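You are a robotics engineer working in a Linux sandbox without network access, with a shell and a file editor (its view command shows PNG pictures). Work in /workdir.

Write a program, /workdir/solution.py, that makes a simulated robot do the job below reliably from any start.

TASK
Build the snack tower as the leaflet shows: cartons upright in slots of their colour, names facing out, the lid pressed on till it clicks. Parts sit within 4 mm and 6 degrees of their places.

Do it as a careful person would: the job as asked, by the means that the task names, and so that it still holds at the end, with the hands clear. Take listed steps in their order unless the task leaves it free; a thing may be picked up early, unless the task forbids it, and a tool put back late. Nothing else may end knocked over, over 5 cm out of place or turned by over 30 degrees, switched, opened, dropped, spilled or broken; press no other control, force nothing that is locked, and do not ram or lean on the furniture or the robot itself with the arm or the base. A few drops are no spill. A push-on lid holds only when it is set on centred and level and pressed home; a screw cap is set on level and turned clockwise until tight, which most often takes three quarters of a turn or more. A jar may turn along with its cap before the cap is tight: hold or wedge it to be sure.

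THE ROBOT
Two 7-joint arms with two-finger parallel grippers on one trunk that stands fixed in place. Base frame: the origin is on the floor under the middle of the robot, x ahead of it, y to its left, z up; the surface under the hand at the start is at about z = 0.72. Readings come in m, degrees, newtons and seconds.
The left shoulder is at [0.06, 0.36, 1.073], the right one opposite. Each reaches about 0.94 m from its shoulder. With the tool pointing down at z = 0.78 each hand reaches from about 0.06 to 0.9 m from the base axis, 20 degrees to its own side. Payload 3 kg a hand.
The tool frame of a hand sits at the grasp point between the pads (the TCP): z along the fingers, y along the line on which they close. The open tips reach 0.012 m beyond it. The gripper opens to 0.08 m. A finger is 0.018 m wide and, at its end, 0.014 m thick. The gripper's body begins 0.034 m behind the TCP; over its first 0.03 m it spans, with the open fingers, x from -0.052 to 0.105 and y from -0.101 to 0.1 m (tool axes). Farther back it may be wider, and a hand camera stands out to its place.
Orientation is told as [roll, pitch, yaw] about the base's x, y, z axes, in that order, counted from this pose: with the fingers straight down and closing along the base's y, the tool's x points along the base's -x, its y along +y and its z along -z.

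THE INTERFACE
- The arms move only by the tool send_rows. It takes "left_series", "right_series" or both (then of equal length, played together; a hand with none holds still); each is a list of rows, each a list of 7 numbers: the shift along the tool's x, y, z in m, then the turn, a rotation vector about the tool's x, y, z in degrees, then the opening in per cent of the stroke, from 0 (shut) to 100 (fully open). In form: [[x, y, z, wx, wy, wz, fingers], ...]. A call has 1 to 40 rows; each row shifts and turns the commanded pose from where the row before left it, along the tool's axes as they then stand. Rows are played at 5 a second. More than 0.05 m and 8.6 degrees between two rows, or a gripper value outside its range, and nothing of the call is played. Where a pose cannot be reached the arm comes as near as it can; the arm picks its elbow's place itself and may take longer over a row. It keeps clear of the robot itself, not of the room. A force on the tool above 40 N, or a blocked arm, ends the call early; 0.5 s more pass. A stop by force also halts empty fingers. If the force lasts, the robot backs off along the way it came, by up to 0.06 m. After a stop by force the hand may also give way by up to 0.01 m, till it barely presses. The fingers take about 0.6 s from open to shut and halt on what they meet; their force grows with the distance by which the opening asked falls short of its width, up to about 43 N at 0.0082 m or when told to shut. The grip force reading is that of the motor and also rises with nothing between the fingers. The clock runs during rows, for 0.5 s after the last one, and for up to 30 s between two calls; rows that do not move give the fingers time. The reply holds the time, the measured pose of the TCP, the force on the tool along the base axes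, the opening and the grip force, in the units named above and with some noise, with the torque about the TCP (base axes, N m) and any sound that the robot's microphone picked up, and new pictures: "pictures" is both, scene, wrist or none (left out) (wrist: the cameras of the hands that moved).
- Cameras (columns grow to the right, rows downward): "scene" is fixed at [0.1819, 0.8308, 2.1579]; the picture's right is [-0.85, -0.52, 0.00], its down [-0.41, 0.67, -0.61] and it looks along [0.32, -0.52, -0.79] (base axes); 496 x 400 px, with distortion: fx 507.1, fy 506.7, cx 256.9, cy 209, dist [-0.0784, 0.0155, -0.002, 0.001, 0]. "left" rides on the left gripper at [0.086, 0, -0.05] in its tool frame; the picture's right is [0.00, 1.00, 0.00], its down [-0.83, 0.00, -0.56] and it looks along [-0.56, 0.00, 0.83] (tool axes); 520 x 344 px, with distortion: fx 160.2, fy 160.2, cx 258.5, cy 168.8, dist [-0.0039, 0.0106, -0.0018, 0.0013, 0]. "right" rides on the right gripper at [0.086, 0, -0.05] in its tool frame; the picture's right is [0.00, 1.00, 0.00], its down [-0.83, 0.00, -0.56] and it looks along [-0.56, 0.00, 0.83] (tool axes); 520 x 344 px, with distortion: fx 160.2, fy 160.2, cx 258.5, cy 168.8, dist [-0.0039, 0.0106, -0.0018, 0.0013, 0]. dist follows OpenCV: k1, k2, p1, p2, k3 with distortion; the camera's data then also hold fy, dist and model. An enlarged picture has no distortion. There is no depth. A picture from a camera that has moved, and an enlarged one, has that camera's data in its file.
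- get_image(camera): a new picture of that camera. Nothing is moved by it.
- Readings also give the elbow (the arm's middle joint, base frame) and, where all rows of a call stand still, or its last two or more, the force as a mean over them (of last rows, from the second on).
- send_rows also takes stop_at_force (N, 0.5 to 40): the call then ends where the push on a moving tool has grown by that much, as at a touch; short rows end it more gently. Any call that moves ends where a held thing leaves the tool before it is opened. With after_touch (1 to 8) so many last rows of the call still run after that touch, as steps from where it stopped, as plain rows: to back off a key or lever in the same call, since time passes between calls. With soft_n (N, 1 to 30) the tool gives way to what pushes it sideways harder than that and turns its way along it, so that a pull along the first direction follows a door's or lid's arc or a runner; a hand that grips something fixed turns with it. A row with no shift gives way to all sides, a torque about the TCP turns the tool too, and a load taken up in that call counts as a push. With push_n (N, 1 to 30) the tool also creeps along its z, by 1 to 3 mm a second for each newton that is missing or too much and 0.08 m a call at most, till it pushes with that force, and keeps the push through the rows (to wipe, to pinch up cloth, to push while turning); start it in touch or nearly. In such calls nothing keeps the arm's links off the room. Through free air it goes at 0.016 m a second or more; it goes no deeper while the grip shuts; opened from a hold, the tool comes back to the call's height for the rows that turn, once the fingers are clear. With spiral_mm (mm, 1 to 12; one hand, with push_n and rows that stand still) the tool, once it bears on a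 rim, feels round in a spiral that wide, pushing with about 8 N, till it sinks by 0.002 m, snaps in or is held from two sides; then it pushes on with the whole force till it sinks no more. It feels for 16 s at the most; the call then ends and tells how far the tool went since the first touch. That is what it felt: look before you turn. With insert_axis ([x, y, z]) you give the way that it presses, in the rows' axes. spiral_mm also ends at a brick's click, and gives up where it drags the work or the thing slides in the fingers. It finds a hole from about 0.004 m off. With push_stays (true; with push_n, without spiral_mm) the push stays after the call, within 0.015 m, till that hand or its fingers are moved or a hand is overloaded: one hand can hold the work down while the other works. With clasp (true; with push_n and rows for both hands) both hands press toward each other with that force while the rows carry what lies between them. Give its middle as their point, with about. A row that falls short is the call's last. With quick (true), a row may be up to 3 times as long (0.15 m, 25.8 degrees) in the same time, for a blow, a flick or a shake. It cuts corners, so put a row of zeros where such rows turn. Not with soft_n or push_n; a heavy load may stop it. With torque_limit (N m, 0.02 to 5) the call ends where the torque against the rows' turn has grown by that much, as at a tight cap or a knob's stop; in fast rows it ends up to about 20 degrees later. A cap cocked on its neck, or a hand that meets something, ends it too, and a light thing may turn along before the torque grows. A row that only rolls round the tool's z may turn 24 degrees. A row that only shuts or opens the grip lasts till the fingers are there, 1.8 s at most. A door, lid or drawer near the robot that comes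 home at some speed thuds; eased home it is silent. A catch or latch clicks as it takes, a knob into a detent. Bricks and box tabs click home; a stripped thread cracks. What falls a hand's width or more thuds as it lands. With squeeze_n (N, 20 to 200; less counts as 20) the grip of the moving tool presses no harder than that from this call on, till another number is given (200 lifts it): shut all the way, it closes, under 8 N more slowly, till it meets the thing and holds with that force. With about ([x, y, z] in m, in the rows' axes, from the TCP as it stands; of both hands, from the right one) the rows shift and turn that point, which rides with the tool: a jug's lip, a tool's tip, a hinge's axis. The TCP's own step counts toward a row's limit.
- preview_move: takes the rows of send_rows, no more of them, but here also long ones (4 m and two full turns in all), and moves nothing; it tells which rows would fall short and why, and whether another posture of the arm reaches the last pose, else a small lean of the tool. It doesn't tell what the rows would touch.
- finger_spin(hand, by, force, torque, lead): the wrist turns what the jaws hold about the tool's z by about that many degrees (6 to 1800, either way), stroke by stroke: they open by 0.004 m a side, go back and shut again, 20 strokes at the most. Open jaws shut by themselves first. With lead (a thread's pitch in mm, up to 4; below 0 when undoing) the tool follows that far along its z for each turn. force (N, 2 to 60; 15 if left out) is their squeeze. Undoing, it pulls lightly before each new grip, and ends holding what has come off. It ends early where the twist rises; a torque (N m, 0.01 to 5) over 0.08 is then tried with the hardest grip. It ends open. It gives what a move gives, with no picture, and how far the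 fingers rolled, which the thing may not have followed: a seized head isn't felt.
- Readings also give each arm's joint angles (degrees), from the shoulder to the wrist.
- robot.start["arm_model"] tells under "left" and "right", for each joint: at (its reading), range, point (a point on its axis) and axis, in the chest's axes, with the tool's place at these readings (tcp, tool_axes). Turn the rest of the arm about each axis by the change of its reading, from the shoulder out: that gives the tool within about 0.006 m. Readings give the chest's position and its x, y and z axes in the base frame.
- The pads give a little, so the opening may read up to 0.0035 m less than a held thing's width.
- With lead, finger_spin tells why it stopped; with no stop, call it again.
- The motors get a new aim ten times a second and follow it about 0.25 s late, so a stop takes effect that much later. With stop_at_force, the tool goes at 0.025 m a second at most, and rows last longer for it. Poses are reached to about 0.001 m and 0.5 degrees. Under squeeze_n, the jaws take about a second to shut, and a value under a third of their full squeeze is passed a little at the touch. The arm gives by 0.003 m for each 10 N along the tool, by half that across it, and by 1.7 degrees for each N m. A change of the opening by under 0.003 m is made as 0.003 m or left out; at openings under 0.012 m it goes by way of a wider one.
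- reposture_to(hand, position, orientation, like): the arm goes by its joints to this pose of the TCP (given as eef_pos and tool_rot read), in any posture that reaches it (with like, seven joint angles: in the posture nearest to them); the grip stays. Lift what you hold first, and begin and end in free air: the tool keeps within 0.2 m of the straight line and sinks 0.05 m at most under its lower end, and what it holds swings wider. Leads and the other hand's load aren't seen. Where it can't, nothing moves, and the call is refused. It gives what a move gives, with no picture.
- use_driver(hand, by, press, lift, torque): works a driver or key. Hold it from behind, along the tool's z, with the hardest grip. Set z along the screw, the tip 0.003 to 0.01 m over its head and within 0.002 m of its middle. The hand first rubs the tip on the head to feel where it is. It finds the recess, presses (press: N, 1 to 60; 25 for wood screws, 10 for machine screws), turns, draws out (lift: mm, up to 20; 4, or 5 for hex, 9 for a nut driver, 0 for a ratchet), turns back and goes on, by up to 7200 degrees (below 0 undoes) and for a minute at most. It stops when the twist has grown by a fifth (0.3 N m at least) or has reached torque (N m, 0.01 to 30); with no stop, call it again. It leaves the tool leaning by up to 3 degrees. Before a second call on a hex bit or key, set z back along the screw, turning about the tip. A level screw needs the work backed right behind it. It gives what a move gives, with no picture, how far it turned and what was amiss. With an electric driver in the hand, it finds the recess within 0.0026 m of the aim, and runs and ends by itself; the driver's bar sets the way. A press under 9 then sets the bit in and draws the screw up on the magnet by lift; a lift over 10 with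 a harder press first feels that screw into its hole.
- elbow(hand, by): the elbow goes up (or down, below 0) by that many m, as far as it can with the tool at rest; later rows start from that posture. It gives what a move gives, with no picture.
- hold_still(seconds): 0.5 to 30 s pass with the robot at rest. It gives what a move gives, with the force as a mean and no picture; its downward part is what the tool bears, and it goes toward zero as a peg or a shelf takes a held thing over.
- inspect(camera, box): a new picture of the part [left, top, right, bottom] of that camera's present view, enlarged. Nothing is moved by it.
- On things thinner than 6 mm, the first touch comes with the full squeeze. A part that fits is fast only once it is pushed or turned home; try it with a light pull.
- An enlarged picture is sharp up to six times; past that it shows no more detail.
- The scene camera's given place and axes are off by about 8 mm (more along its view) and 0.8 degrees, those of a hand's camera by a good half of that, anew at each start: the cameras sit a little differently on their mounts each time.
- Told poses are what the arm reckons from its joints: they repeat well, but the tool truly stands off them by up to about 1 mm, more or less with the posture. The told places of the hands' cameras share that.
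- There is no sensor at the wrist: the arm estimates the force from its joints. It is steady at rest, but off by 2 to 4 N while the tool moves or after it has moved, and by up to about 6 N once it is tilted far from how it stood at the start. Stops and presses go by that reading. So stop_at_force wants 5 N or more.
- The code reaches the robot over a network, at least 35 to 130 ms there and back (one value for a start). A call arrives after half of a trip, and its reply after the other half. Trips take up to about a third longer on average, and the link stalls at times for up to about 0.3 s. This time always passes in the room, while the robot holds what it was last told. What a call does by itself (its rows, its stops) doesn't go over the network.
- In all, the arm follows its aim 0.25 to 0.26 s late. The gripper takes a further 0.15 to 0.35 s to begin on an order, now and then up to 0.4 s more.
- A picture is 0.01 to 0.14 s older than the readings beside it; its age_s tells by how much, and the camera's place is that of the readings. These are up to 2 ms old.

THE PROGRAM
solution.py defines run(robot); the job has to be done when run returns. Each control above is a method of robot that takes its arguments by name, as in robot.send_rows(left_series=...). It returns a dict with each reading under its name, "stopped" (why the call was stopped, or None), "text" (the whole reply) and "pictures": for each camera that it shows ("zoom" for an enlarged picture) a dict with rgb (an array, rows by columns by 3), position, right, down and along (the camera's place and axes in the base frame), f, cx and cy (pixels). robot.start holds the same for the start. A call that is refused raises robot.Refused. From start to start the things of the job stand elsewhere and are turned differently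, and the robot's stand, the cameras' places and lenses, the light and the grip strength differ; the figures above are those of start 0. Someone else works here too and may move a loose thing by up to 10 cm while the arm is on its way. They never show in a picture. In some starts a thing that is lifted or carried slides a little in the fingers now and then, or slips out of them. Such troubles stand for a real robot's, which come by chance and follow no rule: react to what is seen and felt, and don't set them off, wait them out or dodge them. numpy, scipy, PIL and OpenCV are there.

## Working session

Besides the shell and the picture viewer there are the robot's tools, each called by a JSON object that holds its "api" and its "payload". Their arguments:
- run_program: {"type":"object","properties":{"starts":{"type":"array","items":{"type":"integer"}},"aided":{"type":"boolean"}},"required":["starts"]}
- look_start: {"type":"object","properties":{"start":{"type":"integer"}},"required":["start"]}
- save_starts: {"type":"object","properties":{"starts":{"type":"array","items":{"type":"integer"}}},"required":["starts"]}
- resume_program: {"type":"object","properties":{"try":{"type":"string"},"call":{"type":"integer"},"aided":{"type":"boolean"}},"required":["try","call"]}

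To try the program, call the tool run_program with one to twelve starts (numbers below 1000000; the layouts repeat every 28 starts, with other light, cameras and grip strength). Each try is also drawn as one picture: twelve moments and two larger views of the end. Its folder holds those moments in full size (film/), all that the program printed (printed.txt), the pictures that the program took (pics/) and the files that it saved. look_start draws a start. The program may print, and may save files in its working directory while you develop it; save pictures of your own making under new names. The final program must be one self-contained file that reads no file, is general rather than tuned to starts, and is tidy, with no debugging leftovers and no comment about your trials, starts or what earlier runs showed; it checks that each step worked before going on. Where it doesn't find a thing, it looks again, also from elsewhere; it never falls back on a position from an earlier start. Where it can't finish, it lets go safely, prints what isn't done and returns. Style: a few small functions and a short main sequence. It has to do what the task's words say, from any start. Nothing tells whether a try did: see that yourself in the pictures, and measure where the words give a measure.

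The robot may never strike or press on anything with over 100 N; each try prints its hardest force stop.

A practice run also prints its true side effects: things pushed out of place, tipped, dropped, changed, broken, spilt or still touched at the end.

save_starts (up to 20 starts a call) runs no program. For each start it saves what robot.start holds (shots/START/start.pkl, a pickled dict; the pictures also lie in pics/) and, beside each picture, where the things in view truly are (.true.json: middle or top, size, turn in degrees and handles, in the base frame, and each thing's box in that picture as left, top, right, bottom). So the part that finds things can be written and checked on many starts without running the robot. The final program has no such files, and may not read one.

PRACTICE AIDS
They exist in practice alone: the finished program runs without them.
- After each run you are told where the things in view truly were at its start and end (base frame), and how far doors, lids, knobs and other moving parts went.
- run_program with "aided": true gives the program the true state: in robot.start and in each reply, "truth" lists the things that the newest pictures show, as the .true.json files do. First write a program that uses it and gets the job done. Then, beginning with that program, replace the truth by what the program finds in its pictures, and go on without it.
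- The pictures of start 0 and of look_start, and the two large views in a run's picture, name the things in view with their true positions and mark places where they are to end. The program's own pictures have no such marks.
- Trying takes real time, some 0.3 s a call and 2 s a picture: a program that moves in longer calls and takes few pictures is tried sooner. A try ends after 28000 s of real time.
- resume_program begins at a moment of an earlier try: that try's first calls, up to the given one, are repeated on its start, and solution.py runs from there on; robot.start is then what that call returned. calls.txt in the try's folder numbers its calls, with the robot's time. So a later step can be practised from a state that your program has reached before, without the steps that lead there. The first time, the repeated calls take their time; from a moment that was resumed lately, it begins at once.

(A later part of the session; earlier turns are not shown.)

```bash
cd /workdir && cat src/30_reach.py src/40_arm.py
```

```text
# ---------------------------------------------------------------- reach and clearance

SIDES = {"left": 1, "right": -1}
UPPER_ARM, FOREARM, WRIST_OFFSET, HAND_LENGTH = 0.3266, 0.3928, 0.088, 0.207
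TIGHT, TIGHTEST = 0.0015, -0.002  # gaps that the generous balls below must keep, as a rule and as a last resort
LONGEST = 0.713  # from shoulder to wrist with the elbow still a little bent
FOREARM_RADII = 0.055, 0.055, 0.08, 0.07, 0.07
HAND = np.array([  # balls that fill the hand: x, y, z, radius
    *product((-0.006, 0.006), np.linspace(-0.088, 0.088, 14), [-0.0475], [0.0135]),
    *product([0], np.linspace(-0.083, 0.083, 10), (-0.07, -0.096), [0.021]),
    *product([0], (-0.03, 0, 0.03), [-0.092], [0.031]),
    *product([-0.039], (-0.004, 0.004), (-0.056, -0.07), [0.014]),
    *product((0.088, 0.098), [0], (-0.06, -0.069), [0.0135]),
    *[(x, 0, 0.44 * x - 0.105, 0.009) for x in (0.04, 0.052, 0.064, 0.076)],
    *[(0.03 * np.cos(a), 0.03 * np.sin(a), -0.124, 0.016) for a in np.arange(8) * np.pi / 4],
    *product([0], [0], (-0.15, -0.18, -0.21, -0.25), [0.047]),
    *product([0], (0.05, 0.07), [-0.133], [0.023]), *product([0], (-0.06, -0.08), [-0.12], [0.011])])
FINGERS = np.array([(x, side * y, z, r) for x in (-0.003, 0.003) for side in (-1, 1) for y, z, r in (
    (0.007, 0.005, 0.007), (0.009, -0.004, 0.0085), (0.014, -0.015, 0.0095), (0.018, -0.026, 0.0095))])


def hand_balls(opening):
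    spread = np.r_[np.zeros(len(HAND)), np.sign(FINGERS[:, 1]) / 2][:, None] * [0, 1, 0, 0]
    return np.vstack([HAND, FINGERS]) + np.multiply.outer(opening, spread)


def posture(side, poses):
    """For tool poses, with the elbow up: wrist, elbow, spare reach, spare joint travel, last joint."""
    side = np.asarray(side)[..., None]
    shoulder = [0.06, 0, 1.073] + side * [0, 0.36, 0]
    axis = poses[..., :3, 2]
    knuckle = poses[..., :3, 3] - HAND_LENGTH * axis
    forearm = unit(knuckle - shoulder)
    for _ in range(6):
        offset = unit(forearm - dot(forearm, axis) * axis)
        wrist = knuckle - WRIST_OFFSET * offset
        span = np.linalg.norm(wrist - shoulder, axis=-1, keepdims=True)
        out = (wrist - shoulder) / span
        over = unit(UP - dot(UP, out) * out)
        along = (span ** 2 + UPPER_ARM ** 2 - FOREARM ** 2) / (2 * span)
        rise = np.sqrt(np.maximum(UPPER_ARM ** 2 - along ** 2, 0.002))
        slope = np.arctan2(rise, span - along) + np.radians(12.1)
        forearm = np.cos(slope) * out - np.sin(slope) * over
    roll = np.degrees(np.arccos(np.clip(dot(unit(np.cross(axis, forearm)), np.cross(over, -out)), -1, 1)))
    bend = np.degrees(np.arccos(np.clip(dot(forearm, axis), -1, 1)))
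    spin = np.degrees(np.arctan2(-side * dot(offset, poses[..., :3, 1]), -dot(offset, poses[..., :3, 0])))
    spin = wrap(spin + 45)
    travel = np.minimum.reduce([100 - roll, bend, 164 - abs(spin)])
    return wrist, shoulder + along * out + rise * over, LONGEST - span[..., 0], travel[..., 0], spin[..., 0]


def clearance(side, poses, balls, solids, enough=0.03):
    """Least gap between the solids and the forearm or the balls that ride with the tool."""
    wrist, elbow = posture(side, poses)[:2]
    across = 0.045 * unit(np.cross(poses[:, :3, 2], elbow - wrist))
    forearm = [wrist + across, wrist - across] + [wrist + t * (elbow - wrist) for t in (0.2, 0.4, 0.6)]
    centres = np.concatenate([apply(poses, balls[..., :3]), np.stack(forearm, 1)], 1)
    radii = np.broadcast_to(np.r_[balls.reshape(-1, *balls.shape[-2:])[0, :, 3], FOREARM_RADII], centres.shape[:2])
    x, y, z = np.ascontiguousarray(np.moveaxis(centres, -1, 0), np.float32)
    reach = np.float32(radii + enough)
    lowest, gaps = z - reach, np.full(radii.shape, enough)
    for pose, (width, depth, bottom, top) in solids:
        spread = np.hypot(width, depth or 0) / 2
        slant = np.hypot(*pose[:2, 2])
        near = lowest < pose[2, 3] + top + slant * spread
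        near &= (x - pose[0, 3]) ** 2 + (y - pose[1, 3]) ** 2 < (reach + spread + slant * top) ** 2
        if near.any():
            gap = distance(centres[near], [(pose, (width, depth, bottom, top))]) - radii[near]
            gaps[near] = np.minimum(gaps[near], gap)
    return gaps.min(1)


def strain(side, poses):
    """Cost of poses near the end of the reach or of a joint, across the body or far tilted; infinite if beyond."""
    wrist, _, reach, travel, _ = posture(side, poses)
    cost = sum(np.maximum(excess, 0) for excess in (1 - reach / 0.01, 2 - travel / 20, -3 * side * wrist[..., 1],
                                                    11 + 20 * poses[..., 2, 2]))
    near_other_arm = (side * wrist[..., 1] < -0.2) | (side * poses[..., 1, 3] < -0.26)
    return np.where((reach < 0) | (travel < 15) | near_other_arm, np.inf, cost)


def efforts(grips, places, play, solids):
    """For each place of a part and each grip, the cost of coming straight down to it, or infinity."""
    poses = np.array(places)[:, None] @ grips.hold
    sides, widths = [np.broadcast_to(values, poses.shape[:2]) for values in (grips.side, grips.width)]
    cost = np.maximum(strain(sides, poses), strain(sides, raised(poses, 0.09))) + grips.cost / 2
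    gap = np.where(np.isfinite(cost), 0.014, TIGHTEST)
    for height in (0, 0.025, 0.06):
        free = gap > TIGHTEST
        if free.any():
            balls = hand_balls(widths[free] + play)
            gap[free] = np.minimum(gap[free], clearance(sides[free], above(poses[free], height), balls, solids, 0.014))
    return cost + np.select([gap > TIGHT, gap > TIGHTEST], [4 * (1 - gap / 0.014) ** 2, 50 - gap / 0.0002], np.inf)


# ---------------------------------------------------------------- moving


class Surprise(Exception):
    """Things are not as they were last seen."""


class Stuck(Exception):
    """The job can't go on."""


def glide(side, start, end, step=0.03, turn=7.5):
    """Poses from start to end; the hand turns the way round that its last joint allows."""
    yaws = [yaw_of(pose @ DOWN) for pose in (start, end)]
    leans = [Rotation.from_matrix((pose @ DOWN @ frame(yaw=-yaw))[:3, :3]).as_rotvec()
             for pose, yaw in zip((start, end), yaws)]
    spin = side * (posture(side, end)[4] - posture(side, start)[4])
    spin += wrap(yaws[1] - yaws[0] - spin)
    shift, lean = end[:3, 3] - start[:3, 3], leans[1] - leans[0]
    angle = np.hypot(spin, np.degrees(np.linalg.norm(lean)))
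    count = int(max(np.linalg.norm(shift) / step, angle / turn)) + 1
    return [nudge(np.r_[start[:3, 3] + t * shift, leans[0] + t * lean]) @ frame(yaw=yaws[0] + t * spin) @ DOWN
            for t in np.arange(1, count + 1) / count]


def within_reach(side, poses, spare=0.0):
    """The poses, drawn toward the shoulder where they lie too far out."""
    poses = np.array(poses)
    for _ in range(3):
        inward = unit([0.06, 0.36 * side] - poses[:, :2, 3])
        poses[:, :2, 3] += inward * np.maximum(spare - posture(side, poses)[2], 0)[:, None]
    return poses


def route(side, start, end, balls, solids):
    """Up, across and down, at the least height that keeps the hand and its load clear."""
    lowest, best = max(start[2, 3], end[2, 3]), (-np.inf, None)
    for height in np.arange(lowest, max(lowest, 1.16) + 0.001, 0.02):
        tops = [raised(pose, height - pose[2, 3]) for pose in (start, end)]
        way = within_reach(side, [tops[0], *glide(side, *tops, 0.008, 3)])
        gaps, steps = clearance(side, way, balls, solids), 0.002 * np.arange(len(way))
        ends = np.maximum(gaps[[0, -1]], 0.004) - 0.003
        spare = (gaps - np.minimum(np.minimum(ends[0] + steps, ends[1] + steps[::-1]), 0.02)).min()
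        if spare > best[0] + 0.002 or spare >= 0:
            best = spare, tops
        if spare >= 0:
            break
    corners = [start, *best[1], end]
    legs = [glide(side, a, b) for a, b in zip(corners, corners[1:]) if not np.allclose(a, b, atol=1e-4)]
    return [*within_reach(side, [start] + [pose for leg in legs for pose in leg + leg[-1:]])[1:-1], end]


class Arm:
    def __init__(self, robot, name):
        self.robot, self.name, self.side = robot, name, SIDES[name]
        self.reply, self.heard = robot.start, ""
        self.aim, self.opening = self.pose(), self.gap()
        self.first_pose = self.aim
        self.mount = np.eye(4)  # how the camera truly sits against its told place
        self.grey = None  # how it shows the table
        self.load, self.hold = None, None  # the part in the fingers, and the tool's pose in that part's frame
        self.way_back = None  # the move that would return it
        self.home = frame(0.45, 0.52 * self.side, 1.11) @ DOWN

    def pose(self):
        roll, pitch, yaw = self.reply[self.name + "_tool_rot"]
        return frame(*self.reply[self.name + "_eef_pos"], yaw, pitch, roll) @ DOWN

    def gap(self):
        return self.reply[self.name + "_finger_gap"]

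    def force(self):
        return self.reply[self.name + "_ft_force"][2]

    def holds(self):
        return self.gap() - self.opening > 0.0006

    def play(self, poses, **options):
        """Sends the tool through the poses; tells whether it got through without a stop."""
        rows = []
        for a, b in zip([self.aim, *poses], poses):
            step = inv(a) @ b
            turn = Rotation.from_matrix(step[:3, :3]).as_rotvec(degrees=True)
            rows.append(np.r_[step[:3, 3], turn, np.clip(self.opening / 0.0008, 0, 100)].tolist())
        for first in range(0, len(rows), 40):
            self.reply = self.robot.send_rows(**{self.name + "_series": rows[first:first + 40]}, **options)
            self.heard += self.reply.get("heard") or ""
            if self.reply["stopped"]:
                self.aim = self.pose()
                return False
        off = change_of(inv(poses[-1]) @ self.pose())
        self.aim = poses[-1] @ nudge(off * (1 if np.linalg.norm(off[:3]) > 0.002 else 0.25))
        return True

    def slide(self, end, step=0.02, **options):
        """A straight move."""
        return self.play(glide(self.side, self.aim, end, step, step * 350) + [end], **options)

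    def fingers(self, opening, **options):
        self.opening = opening
        self.play([self.aim], **options)

    def grasp(self, kind, width):
        """Shuts the fingers on a part; on a carton only so far that it stays whole, and step by step if held askew."""
        if kind not in CARTONS:
            return self.fingers(0, squeeze_n=200)
        square = max(size for size in SHAPES[kind][0][:2] if size < width + 0.0005)
        for size in np.arange(square, width + 0.002, 0.003)[::-1]:
            self.fingers(size - 0.0045, squeeze_n=20)
            if self.gap() - self.opening > 0.0013:
                break

    def travel(self, end, solids):
        """Goes to the pose clear of the solids, and arrives with the elbow up, where the arm is truest."""
        if not self.play(route(self.side, self.aim, end, self.balls(), solids)):
            raise Surprise(self.reply["stopped"])
        if apart(self.aim, end)[0] > 0.025:
            self.reply = self.robot.reposture_to(
                hand=self.name, position=self.home[:3, 3].tolist(), orientation=[0, 0, 0],
                like=list(self.robot.start[self.name + "_joint angles"]))
            self.aim = self.pose()
            raise Surprise(f"the {self.name} arm fell short")
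        if np.linalg.norm(posture(self.side, end)[1] - self.reply[self.name + "_elbow"]) > 0.06:
            self.reply = self.robot.elbow(hand=self.name, by=0.2)
            self.aim = self.pose()
            self.slide(end)

    def balls(self):
        """Balls that fill the hand and what it carries, in the tool's frame."""
        balls = hand_balls(max(self.gap(), self.opening))
        if self.load:
            rim = apply(inv(self.hold), outline(self.load)[0][::3, 0])
            balls = np.vstack([balls, np.c_[rim, np.full(len(rim), 0.004)]])
        return balls

    def look(self, at=None):
        """The camera's whole view, or an enlarged part of it around a point."""
        box = [0, 0, 520, 344]
        if at is not None:
            u, v = map(int, np.clip(self.view_from(self.pose()).project(at[None])[0], (100, 66), (420, 278)))
            box = [u - 100, v - 66, u + 100, v + 66]
        picture = self.robot.inspect(camera=self.name, box=box)["pictures"]["zoom"]
        if self.load:
            self.load.pose = self.pose() @ inv(self.hold)
        return View(self, picture, self.pose(), self.gap())

    def view_from(self, pose):
        """The view, as far as its geometry goes, that the camera would have with the tool at this pose."""
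        picture = dict(self.robot.start["pictures"][self.name])
        first = self.first_pose
        for key in ("right", "down", "along"):
            picture[key] = (pose @ inv(first))[:3, :3] @ picture[key]
        picture["position"] = apply(pose @ inv(first), np.array([picture["position"]]))[0]
        return View(self, picture, pose, self.gap())
```

```bash
cd /workdir && cat src/50_plan.py
```

```text
# ---------------------------------------------------------------- planning

PICK_PLAY, RELEASE_PLAY = 0.011, 0.006  # how much wider than the part the fingers open
FRAIL = 0.045  # across this much a carton may crack at a second squeeze
DETOUR = 5.0  # the cost of setting a part down on the way
HAND_ROOM = (0.24, None, 0, 1)  # the space to keep free around a place where the hand will work
ORDER = ["large tier", *STEPS]
TIER_RIM = np.vstack([ring(0.092, 0.01)[::2, 0], [(x, -0.111, 0.01) for x in np.linspace(-0.028, 0.028, 5)]])
Move = namedtuple("Move", "cost part grip end seat", defaults=[None] * 4)
NO_MOVE = Move(np.inf)


def grip_table(rows):
    return np.rec.array([(side, *row) for side in SIDES.values() for row in rows],
                        [("side", int), ("hold", float, (4, 4)), ("width", float), ("cost", float)])


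@cache
def grips(kind):
    """Ways to hold a standing part squarely: the arm's side, the tool's pose in the part's frame, ..."""
    height, widths, most = GRIPS[kind]
    return grip_table([(frame(z=height, yaw=turn, pitch=tilt) @ DOWN, width, (tilt / 22) ** 2)
                       for turn, width in widths.items() for tilt in range(-most, most + 1, 10)])


@cache
def skew_grips(kind):
    """Ways to take a box by its corners: good for lifting it out of a tight place, not for putting it in."""
    width, depth, _, _ = SHAPES[kind][0]
    rows = [(frame(x=shift, z=GRIPS[kind][0], yaw=turn + skew, pitch=tilt) @ DOWN,
             abs(frame(yaw=turn + skew)[:2, 1]) @ [width, depth],
             2 + (tilt / 35) ** 2 + (skew / 20) ** 2 + 60 * abs(shift))
            for turn, skew, tilt in product(range(0, 360, 90), range(-30, 31, 5), range(-55, 56, 5))
            for shift in ((0,) if turn % 180 or width == depth else (-0.01, 0, 0.01))]
    return grip_table([row for row in rows if kind not in CARTONS or row[1] < FRAIL or np.isclose(row[1], width)])


@cache
def lying_grips(kind):
    """Ways to take a fallen box: from above or leaning over one end, with the fingertips clear of the table."""
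    width, depth, _, height = SHAPES[kind][0]
    leans = [*product([height - 0.012], range(35, 106, 10)), *product([height / 2], range(70, 111, 10)),
             *product([0.012], range(75, 146, 10))]
    return grip_table([(frame(z=along, yaw=turn) @ frame(x=side * out, pitch=side * tilt) @ DOWN, between,
                        2 * (along < height - 0.012) + 60 * out)
                       for turn, (between, across) in zip(range(0, 360, 90), [(depth, width), (width, depth)] * 2)
                       for out in {max(0.0165 - across / 2, 0), max(0.0165 - across / 2, across / 2 - 0.008)}
                       for side in (-1, 1) for along, tilt in leans])


@cache
def stick_grips():
    """Ways to pinch the fallen topper's stick just under the card, with a corner of the fingertips."""
    leans = [*product([0.041], [0.009], range(35, 91, 5)), *product([0.032], [-0.009], range(95, 146, 5))]
    return grip_table([(frame(z=along, yaw=turn, pitch=side * tilt) @ frame(x=side * corner, z=0.012) @ DOWN, 0.0044, 0)
                       for turn, side, (along, corner, tilt) in product((90, 270), (-1, 1), leans)])


def presses(part):
    """Ways to hold the shut fingertips just over a fallen box once it lies flat."""
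    height = SHAPES[part.kind][0][3]
    spots = apply(settled(part), np.outer((0.016, height / 2, height - 0.016), UP))
    return grip_table([(inv(part.pose) @ frame(x, y, 2 * z - TABLE + 0.003, yaw, tilt)
                        @ frame(x=-0.009 * np.sign(tilt), z=0.012) @ DOWN, 0.0, (tilt / 25) ** 2)
                       for (x, y, z), yaw, tilt in product(spots, range(0, 360, 15), range(-50, 51, 10))])


def grips_for(part, skew=False):
    """The ways to hold the part as it is; those like grips that have failed on it more than once cost more."""
    if part.fallen():
        ways = (stick_grips() if part.kind == "topper" else lying_grips(part.kind)).copy()
    else:
        ways = (skew_grips if skew else grips)(part.kind).copy()
    failures = sum((ways.side == grip.side) & (abs(ways.hold - grip.hold).max((1, 2)) < 0.4) for grip in part.tried)
    ways.cost += DETOUR * np.maximum(failures - 1, 0)
    return ways


def best_move(part, ends, solids, seat=None, extra=0, skew=False):
    """The cheapest way to bring the part to one of the end poses."""
    ways = grips_for(part, skew)
    take = efforts(ways, [part.pose], PICK_PLAY, solids)[0]
    best = np.argsort(take)[:max(np.isfinite(take).sum(), 1)][:16 if skew else 120]
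    costs = take[best] + efforts(ways[best], ends, RELEASE_PLAY, solids) + np.reshape(extra, (-1, 1))
    end, way = np.unravel_index(costs.argmin(), costs.shape)
    return Move(costs.min(), part, ways[best[way]], ends[end], seat)


def cheapest(moves):
    return min(moves, key=lambda move: move.cost, default=NO_MOVE)


def alike(kind, pose):
    """The poses in which a part fills a seat equally well."""
    count = SYMMETRY.get(kind, 1)
    return [pose @ frame(yaw=360 * i / count) for i in range(count)]


def tower(base):
    """The parts of the finished tower on a large tier at this pose."""
    parts = [Part("large tier", base)]
    for kind, (holder, seats, _) in STEPS.items():
        under = next(part for part in parts if part.kind == holder)
        parts += [Part(kind, under.pose @ seat) for seat in seats]
    return parts


class Scene:
    """What stands where, and the moves that lead from there to the tower."""

    def __init__(self, parts):
        self.parts = parts
        self.ground = cv2.convexHull(np.float32([part.pose[:2, 3] for part in parts if part.kind in ORDER]))

    def solids(self, *but):
        return solids_of(self.parts, *but) + [(frame(), (4, 4, 0, TABLE - 0.002))]

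    def within(self, points):
        """How far the points lie within the ground that the parts stood on at first."""
        return np.apply_along_axis(lambda point: cv2.pointPolygonTest(self.ground, tuple(point[:2]), True), -1, points)

    def one(self, kind):
        return next(part for part in self.parts if part.kind == kind)

    def loose(self, kinds=STEPS):
        return [part for part in self.parts if part.kind in kinds and part.seat is None]

    def fallen(self):
        return [part for part in self.loose(BOXES) if part.fallen()]

    def built(self):
        return [part for part in self.parts if part.seat is not None or part.kind == "large tier"]

    def shift(self, part, pose):
        """Notes a part's new pose; the parts of the tower go together."""
        change = pose @ inv(part.pose)
        for moved in self.built() if part in self.built() else [part]:
            moved.pose = change @ moved.pose

    def open_seats(self, kind):
        holder, seats, _ = STEPS[kind]
        taken = [part.seat for part in self.parts if part.kind == kind]
        return {i: self.one(holder).pose @ seat for i, seat in enumerate(seats) if i not in taken}

    def outlook(self, kind, base, *but):
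        """The solids as they will stand when this kind's time comes, and each grip's cost at each of its seats."""
        earlier, plan = ORDER[:ORDER.index(kind)], tower(base)
        solids = (self.solids(*but, *[part for part in self.parts if part.kind in [*earlier, kind]])
                  + solids_of(part for part in plan if part.kind in earlier))
        seats = [part for part in plan if part.kind == kind]
        return solids, np.array([efforts(grips(kind), alike(kind, seat.pose), RELEASE_PLAY,
                                         solids + solids_of(seats, seat)).min(0) for seat in seats])

    def onward(self, kind, poses, base):
        """For each pose of a loose part, the cost of going from there into each seat when its time comes."""
        solids, give = self.outlook(kind, base)
        return (efforts(grips(kind), poses, PICK_PLAY, solids)[:, None] + give).min(-1)

    def free_places(self, part, keep_clear, radius):
        """A few poses among the parts on the table with room for this one and the fingers."""
        cells = AREA[::5, ::5].reshape(-1, 3)
        cells = cells[self.within(cells) > -0.01]
        room = distance(cells + 0.015 * UP, solids_of(self.parts, part) + keep_clear) - radius
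        worth = np.minimum(room, 0.05) - 0.05 * np.linalg.norm(cells - part.pose[:3, 3], axis=1)
        spots = []
        for i in np.argsort(-worth):
            if room[i] > 0.012 and len(spots) < 12 and all(np.linalg.norm(cells[i] - s) > 0.05 for s in spots):
                spots.append(cells[i])
        return [frame(*spot, yaw) for spot in spots for yaw in range(0, 360, 120 if part.kind in ROUND else 30)]

    def aside(self, part, seat=None, base=None, keep_clear=()):
        """The move to a free place from which the part can later go into the seat, or into any."""
        base = self.one("large tier").pose if base is None else base
        ends = self.free_places(part, [(base, HAND_ROOM), *keep_clear], SHAPES[part.kind][0][0] / 2)
        if not ends or part.kind == "topper" or part.fallen() and not part.read:
            return NO_MOVE
        later = self.onward(part.kind, ends, base)
        later = np.minimum(later, 2 * DETOUR).mean(1) / 2 if seat is None else later[:, seat]
        return cheapest(best_move(part, ends, self.solids(part), None, later, skew)
                        for skew in {False, part.kind in BOXES})

    def turn_round(self, part, goals=None):
        """The move that lays a fallen part down where it is easier to stand up, on the table or at these goals."""
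        places = self.free_places(part, [] if part.read else part.solids(), 0.045 if part.kind in BOXES else CARD)
        ways, solids = grips_for(part), self.solids(part)
        ends = [laid(part.kind, place, turn + flip) for place in places
                for turn, _, _ in rests(part.kind) for flip in (0, 180)]
        if not ends:
            return NO_MOVE
        ways = ways[ways.cost < 1]
        later = efforts(ways, ends, PICK_PLAY, solids) + efforts(ways, goals or places, PICK_PLAY, solids).min(0)
        return best_move(part, ends, solids, None, later.min(1))

    def drag(self, part):
        """The move that draws a lying box over the table, under the fingertips, to where it can be gripped."""
        if abs(part.pose[2, 2]) > 0.3:
            return NO_MOVE
        ways, solids, rim = presses(part), self.solids(part), outline(part)[0][:, 0]
        start = efforts(ways, [part.pose], 0, solids)[0]
        easiest, flat, moves = np.argsort(start)[:40], inv(part.pose) @ settled(part), []
        for heading in range(0, 360, 15):
            path = np.array([frame(*far * frame(yaw=heading)[:3, 0]) @ part.pose for far in np.arange(7) * 0.02])
            gaps = distance(apply(path @ flat, rim), solids_of(self.parts, part)).min(1)
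            inside = self.within(path[:, :3, 3])
            free = (gaps >= min(gaps[0], 0.004)) & (inside >= min(inside[0], -0.03))
            path = path[np.logical_and.accumulate(free)]
            costs = np.maximum.accumulate(efforts(ways[easiest], path, 0, solids))
            costs += efforts(grips_for(part), path @ flat, PICK_PLAY, solids).min(1, keepdims=True)
            moves += [Move(cost.min(), part, ways[easiest[cost.argmin()]], end) for cost, end in zip(costs, path)][1:]
        return cheapest(moves)

    def unblock(self, part, seat=None):
        """The move that sets a neighbour aside, to free a grip of the part where it is, or in the seat at this pose."""
        pose, play = (part.pose, PICK_PLAY) if seat is None else (seat, RELEASE_PLAY)
        near = [other for other in self.loose(ORDER[:-1]) if other is not part and apart(other.pose, pose)[0] < 0.25]
        ways = grips_for(part)
        costs = np.array([efforts(ways, [pose], play, self.solids(part, *near) + extra)[0]
                          for extra in [[], *map(Part.solids, near)]])
        guilty = costs[1:] > costs[0] + 3
        room = [(upright(pose @ frame(z=0.04), TABLE), HAND_ROOM)]
        moves = [self.aside(other, keep_clear=room) if hinders.any() else NO_MOVE
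                 for other, hinders in zip(near, guilty)]
        prices = DETOUR + np.minimum([move.cost for move in moves], 6 * DETOUR)
        way = np.where(guilty.any(0), costs[0] + prices @ guilty, np.inf).argmin()
        move = cheapest(move for move, hinders in zip(moves, guilty[:, way]) if hinders)
        if move.part and part.fallen():  # the hand leans far out over a fallen part
            room.append((upright(pose @ ways.hold[way] @ frame(z=-0.12), TABLE), HAND_ROOM))
            move = self.aside(move.part, keep_clear=room)
        return move._replace(cost=move.cost + max(costs[0, way], DETOUR))

    def stand_up(self, part):
        """The move to make now for a fallen box."""
        move, turn = self.aside(part), self.turn_round(part)
        move = cheapest([move, turn._replace(cost=turn.cost + DETOUR / 2)])
        if move.cost > 3 * DETOUR:
            drag = self.drag(part)
            move = cheapest([move, self.unblock(part), drag._replace(cost=drag.cost + 2 * DETOUR)])
        return move

    def next_move(self, kind):
        """The move to make now for this step: into a seat if it can be, else one that prepares it."""
        parts, seats = self.loose([kind]), self.open_seats(kind)
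        extra = (0, 3) if kind == "topper" and not parts[0].fallen() else 0  # best keep its front toward the robot
        direct = {(part, i): best_move(part, alike(kind, seat), self.solids(part), i, extra)
                  for part in parts for i, seat in seats.items()}
        pairs = min((list(zip(order, seats)) for order in permutations(parts)),
                    key=lambda pairs: sum(min(direct[pair].cost, DETOUR + 2) for pair in pairs))
        move = cheapest(direct[pair] for pair in pairs)
        if move.cost > DETOUR:
            detour = cheapest(self.turn_round(part, alike(kind, seats[i])) if part.fallen() else self.aside(part, i)
                              for part, i in pairs)
            if detour.cost > DETOUR:
                detour = cheapest([detour, *(self.unblock(part, at) for part, i in pairs for at in (None, seats[i]))])
            move = move if move.cost < detour.cost + DETOUR / 2 else detour
        return move

    def rescue(self, kind):
        """The move for a part of a later step that the growing tower would shut in, if there is one."""
        base = self.one("large tier").pose
        for part in self.loose(ORDER[ORDER.index(kind) + 1:]):
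            if apart(part.pose, base)[0] < 0.22:
                now, later = [efforts(grips(part.kind), [part.pose], PICK_PLAY, solids).min()
                              for solids in (self.solids(part), self.outlook(part.kind, base, *self.loose())[0])]
                if later > max(now + 1, DETOUR - 1) and (move := self.aside(part)).cost < 2 * DETOUR:
                    return move
        return None

    def hardship(self, base, bound=np.inf):
        """The cost of the hardest seat of a tower on a large tier at this pose."""
        worst = 0
        for kind in ("green", "purple", "topper", "yellow", "column"):
            solids, give = self.outlook(kind, base, *self.loose())
            if kind == "topper":
                give = (give + efforts(grips(kind), [self.one(kind).pose], PICK_PLAY, solids)) / 2
            worst = max(worst, 2 * give.min(1).max())
            if worst >= bound:
                break
        return worst

    def tier_move(self):
        """The slide of the large tier that brings all seats in reach, if one is needed, and what is in its way."""
        tier = self.one("large tier")
        best, in_way, options = Move(self.hardship(tier.pose)), [], []
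        for x, y, turn in product(np.arange(-6, 1) * 0.015, np.arange(-2, 3) * 0.02, range(-60, 61, 20)):
            cost = 2.5 + np.hypot(x, y) / 0.05 + abs(turn) / 60
            if cost < best.cost:
                path = np.array([frame(t * x, t * y) @ tier.pose @ frame(yaw=t * turn) for t in (0.35, 0.7, 1)])
                hit = [part for part in self.parts if part is not tier and apart(part.pose, path[-1])[0] < 0.36
                       and distance(apply(path, TIER_RIM), part.solids()).min() < 0.006]
                if all(part.kind in ORDER[:-1] for part in hit):
                    options.append((cost + 2 * len(hit), path[-1], hit))
        for cost, end, hit in sorted(options, key=lambda option: option[0]):
            if cost + 0.5 < best.cost and (cost := cost + self.hardship(end, best.cost - cost)) < best.cost:
                move = best_move(tier, [end], self.solids(tier, *hit))
                if cost + move.cost / 2 < best.cost:
                    best, in_way = move._replace(cost=cost + move.cost / 2), hit
        return best, in_way
```

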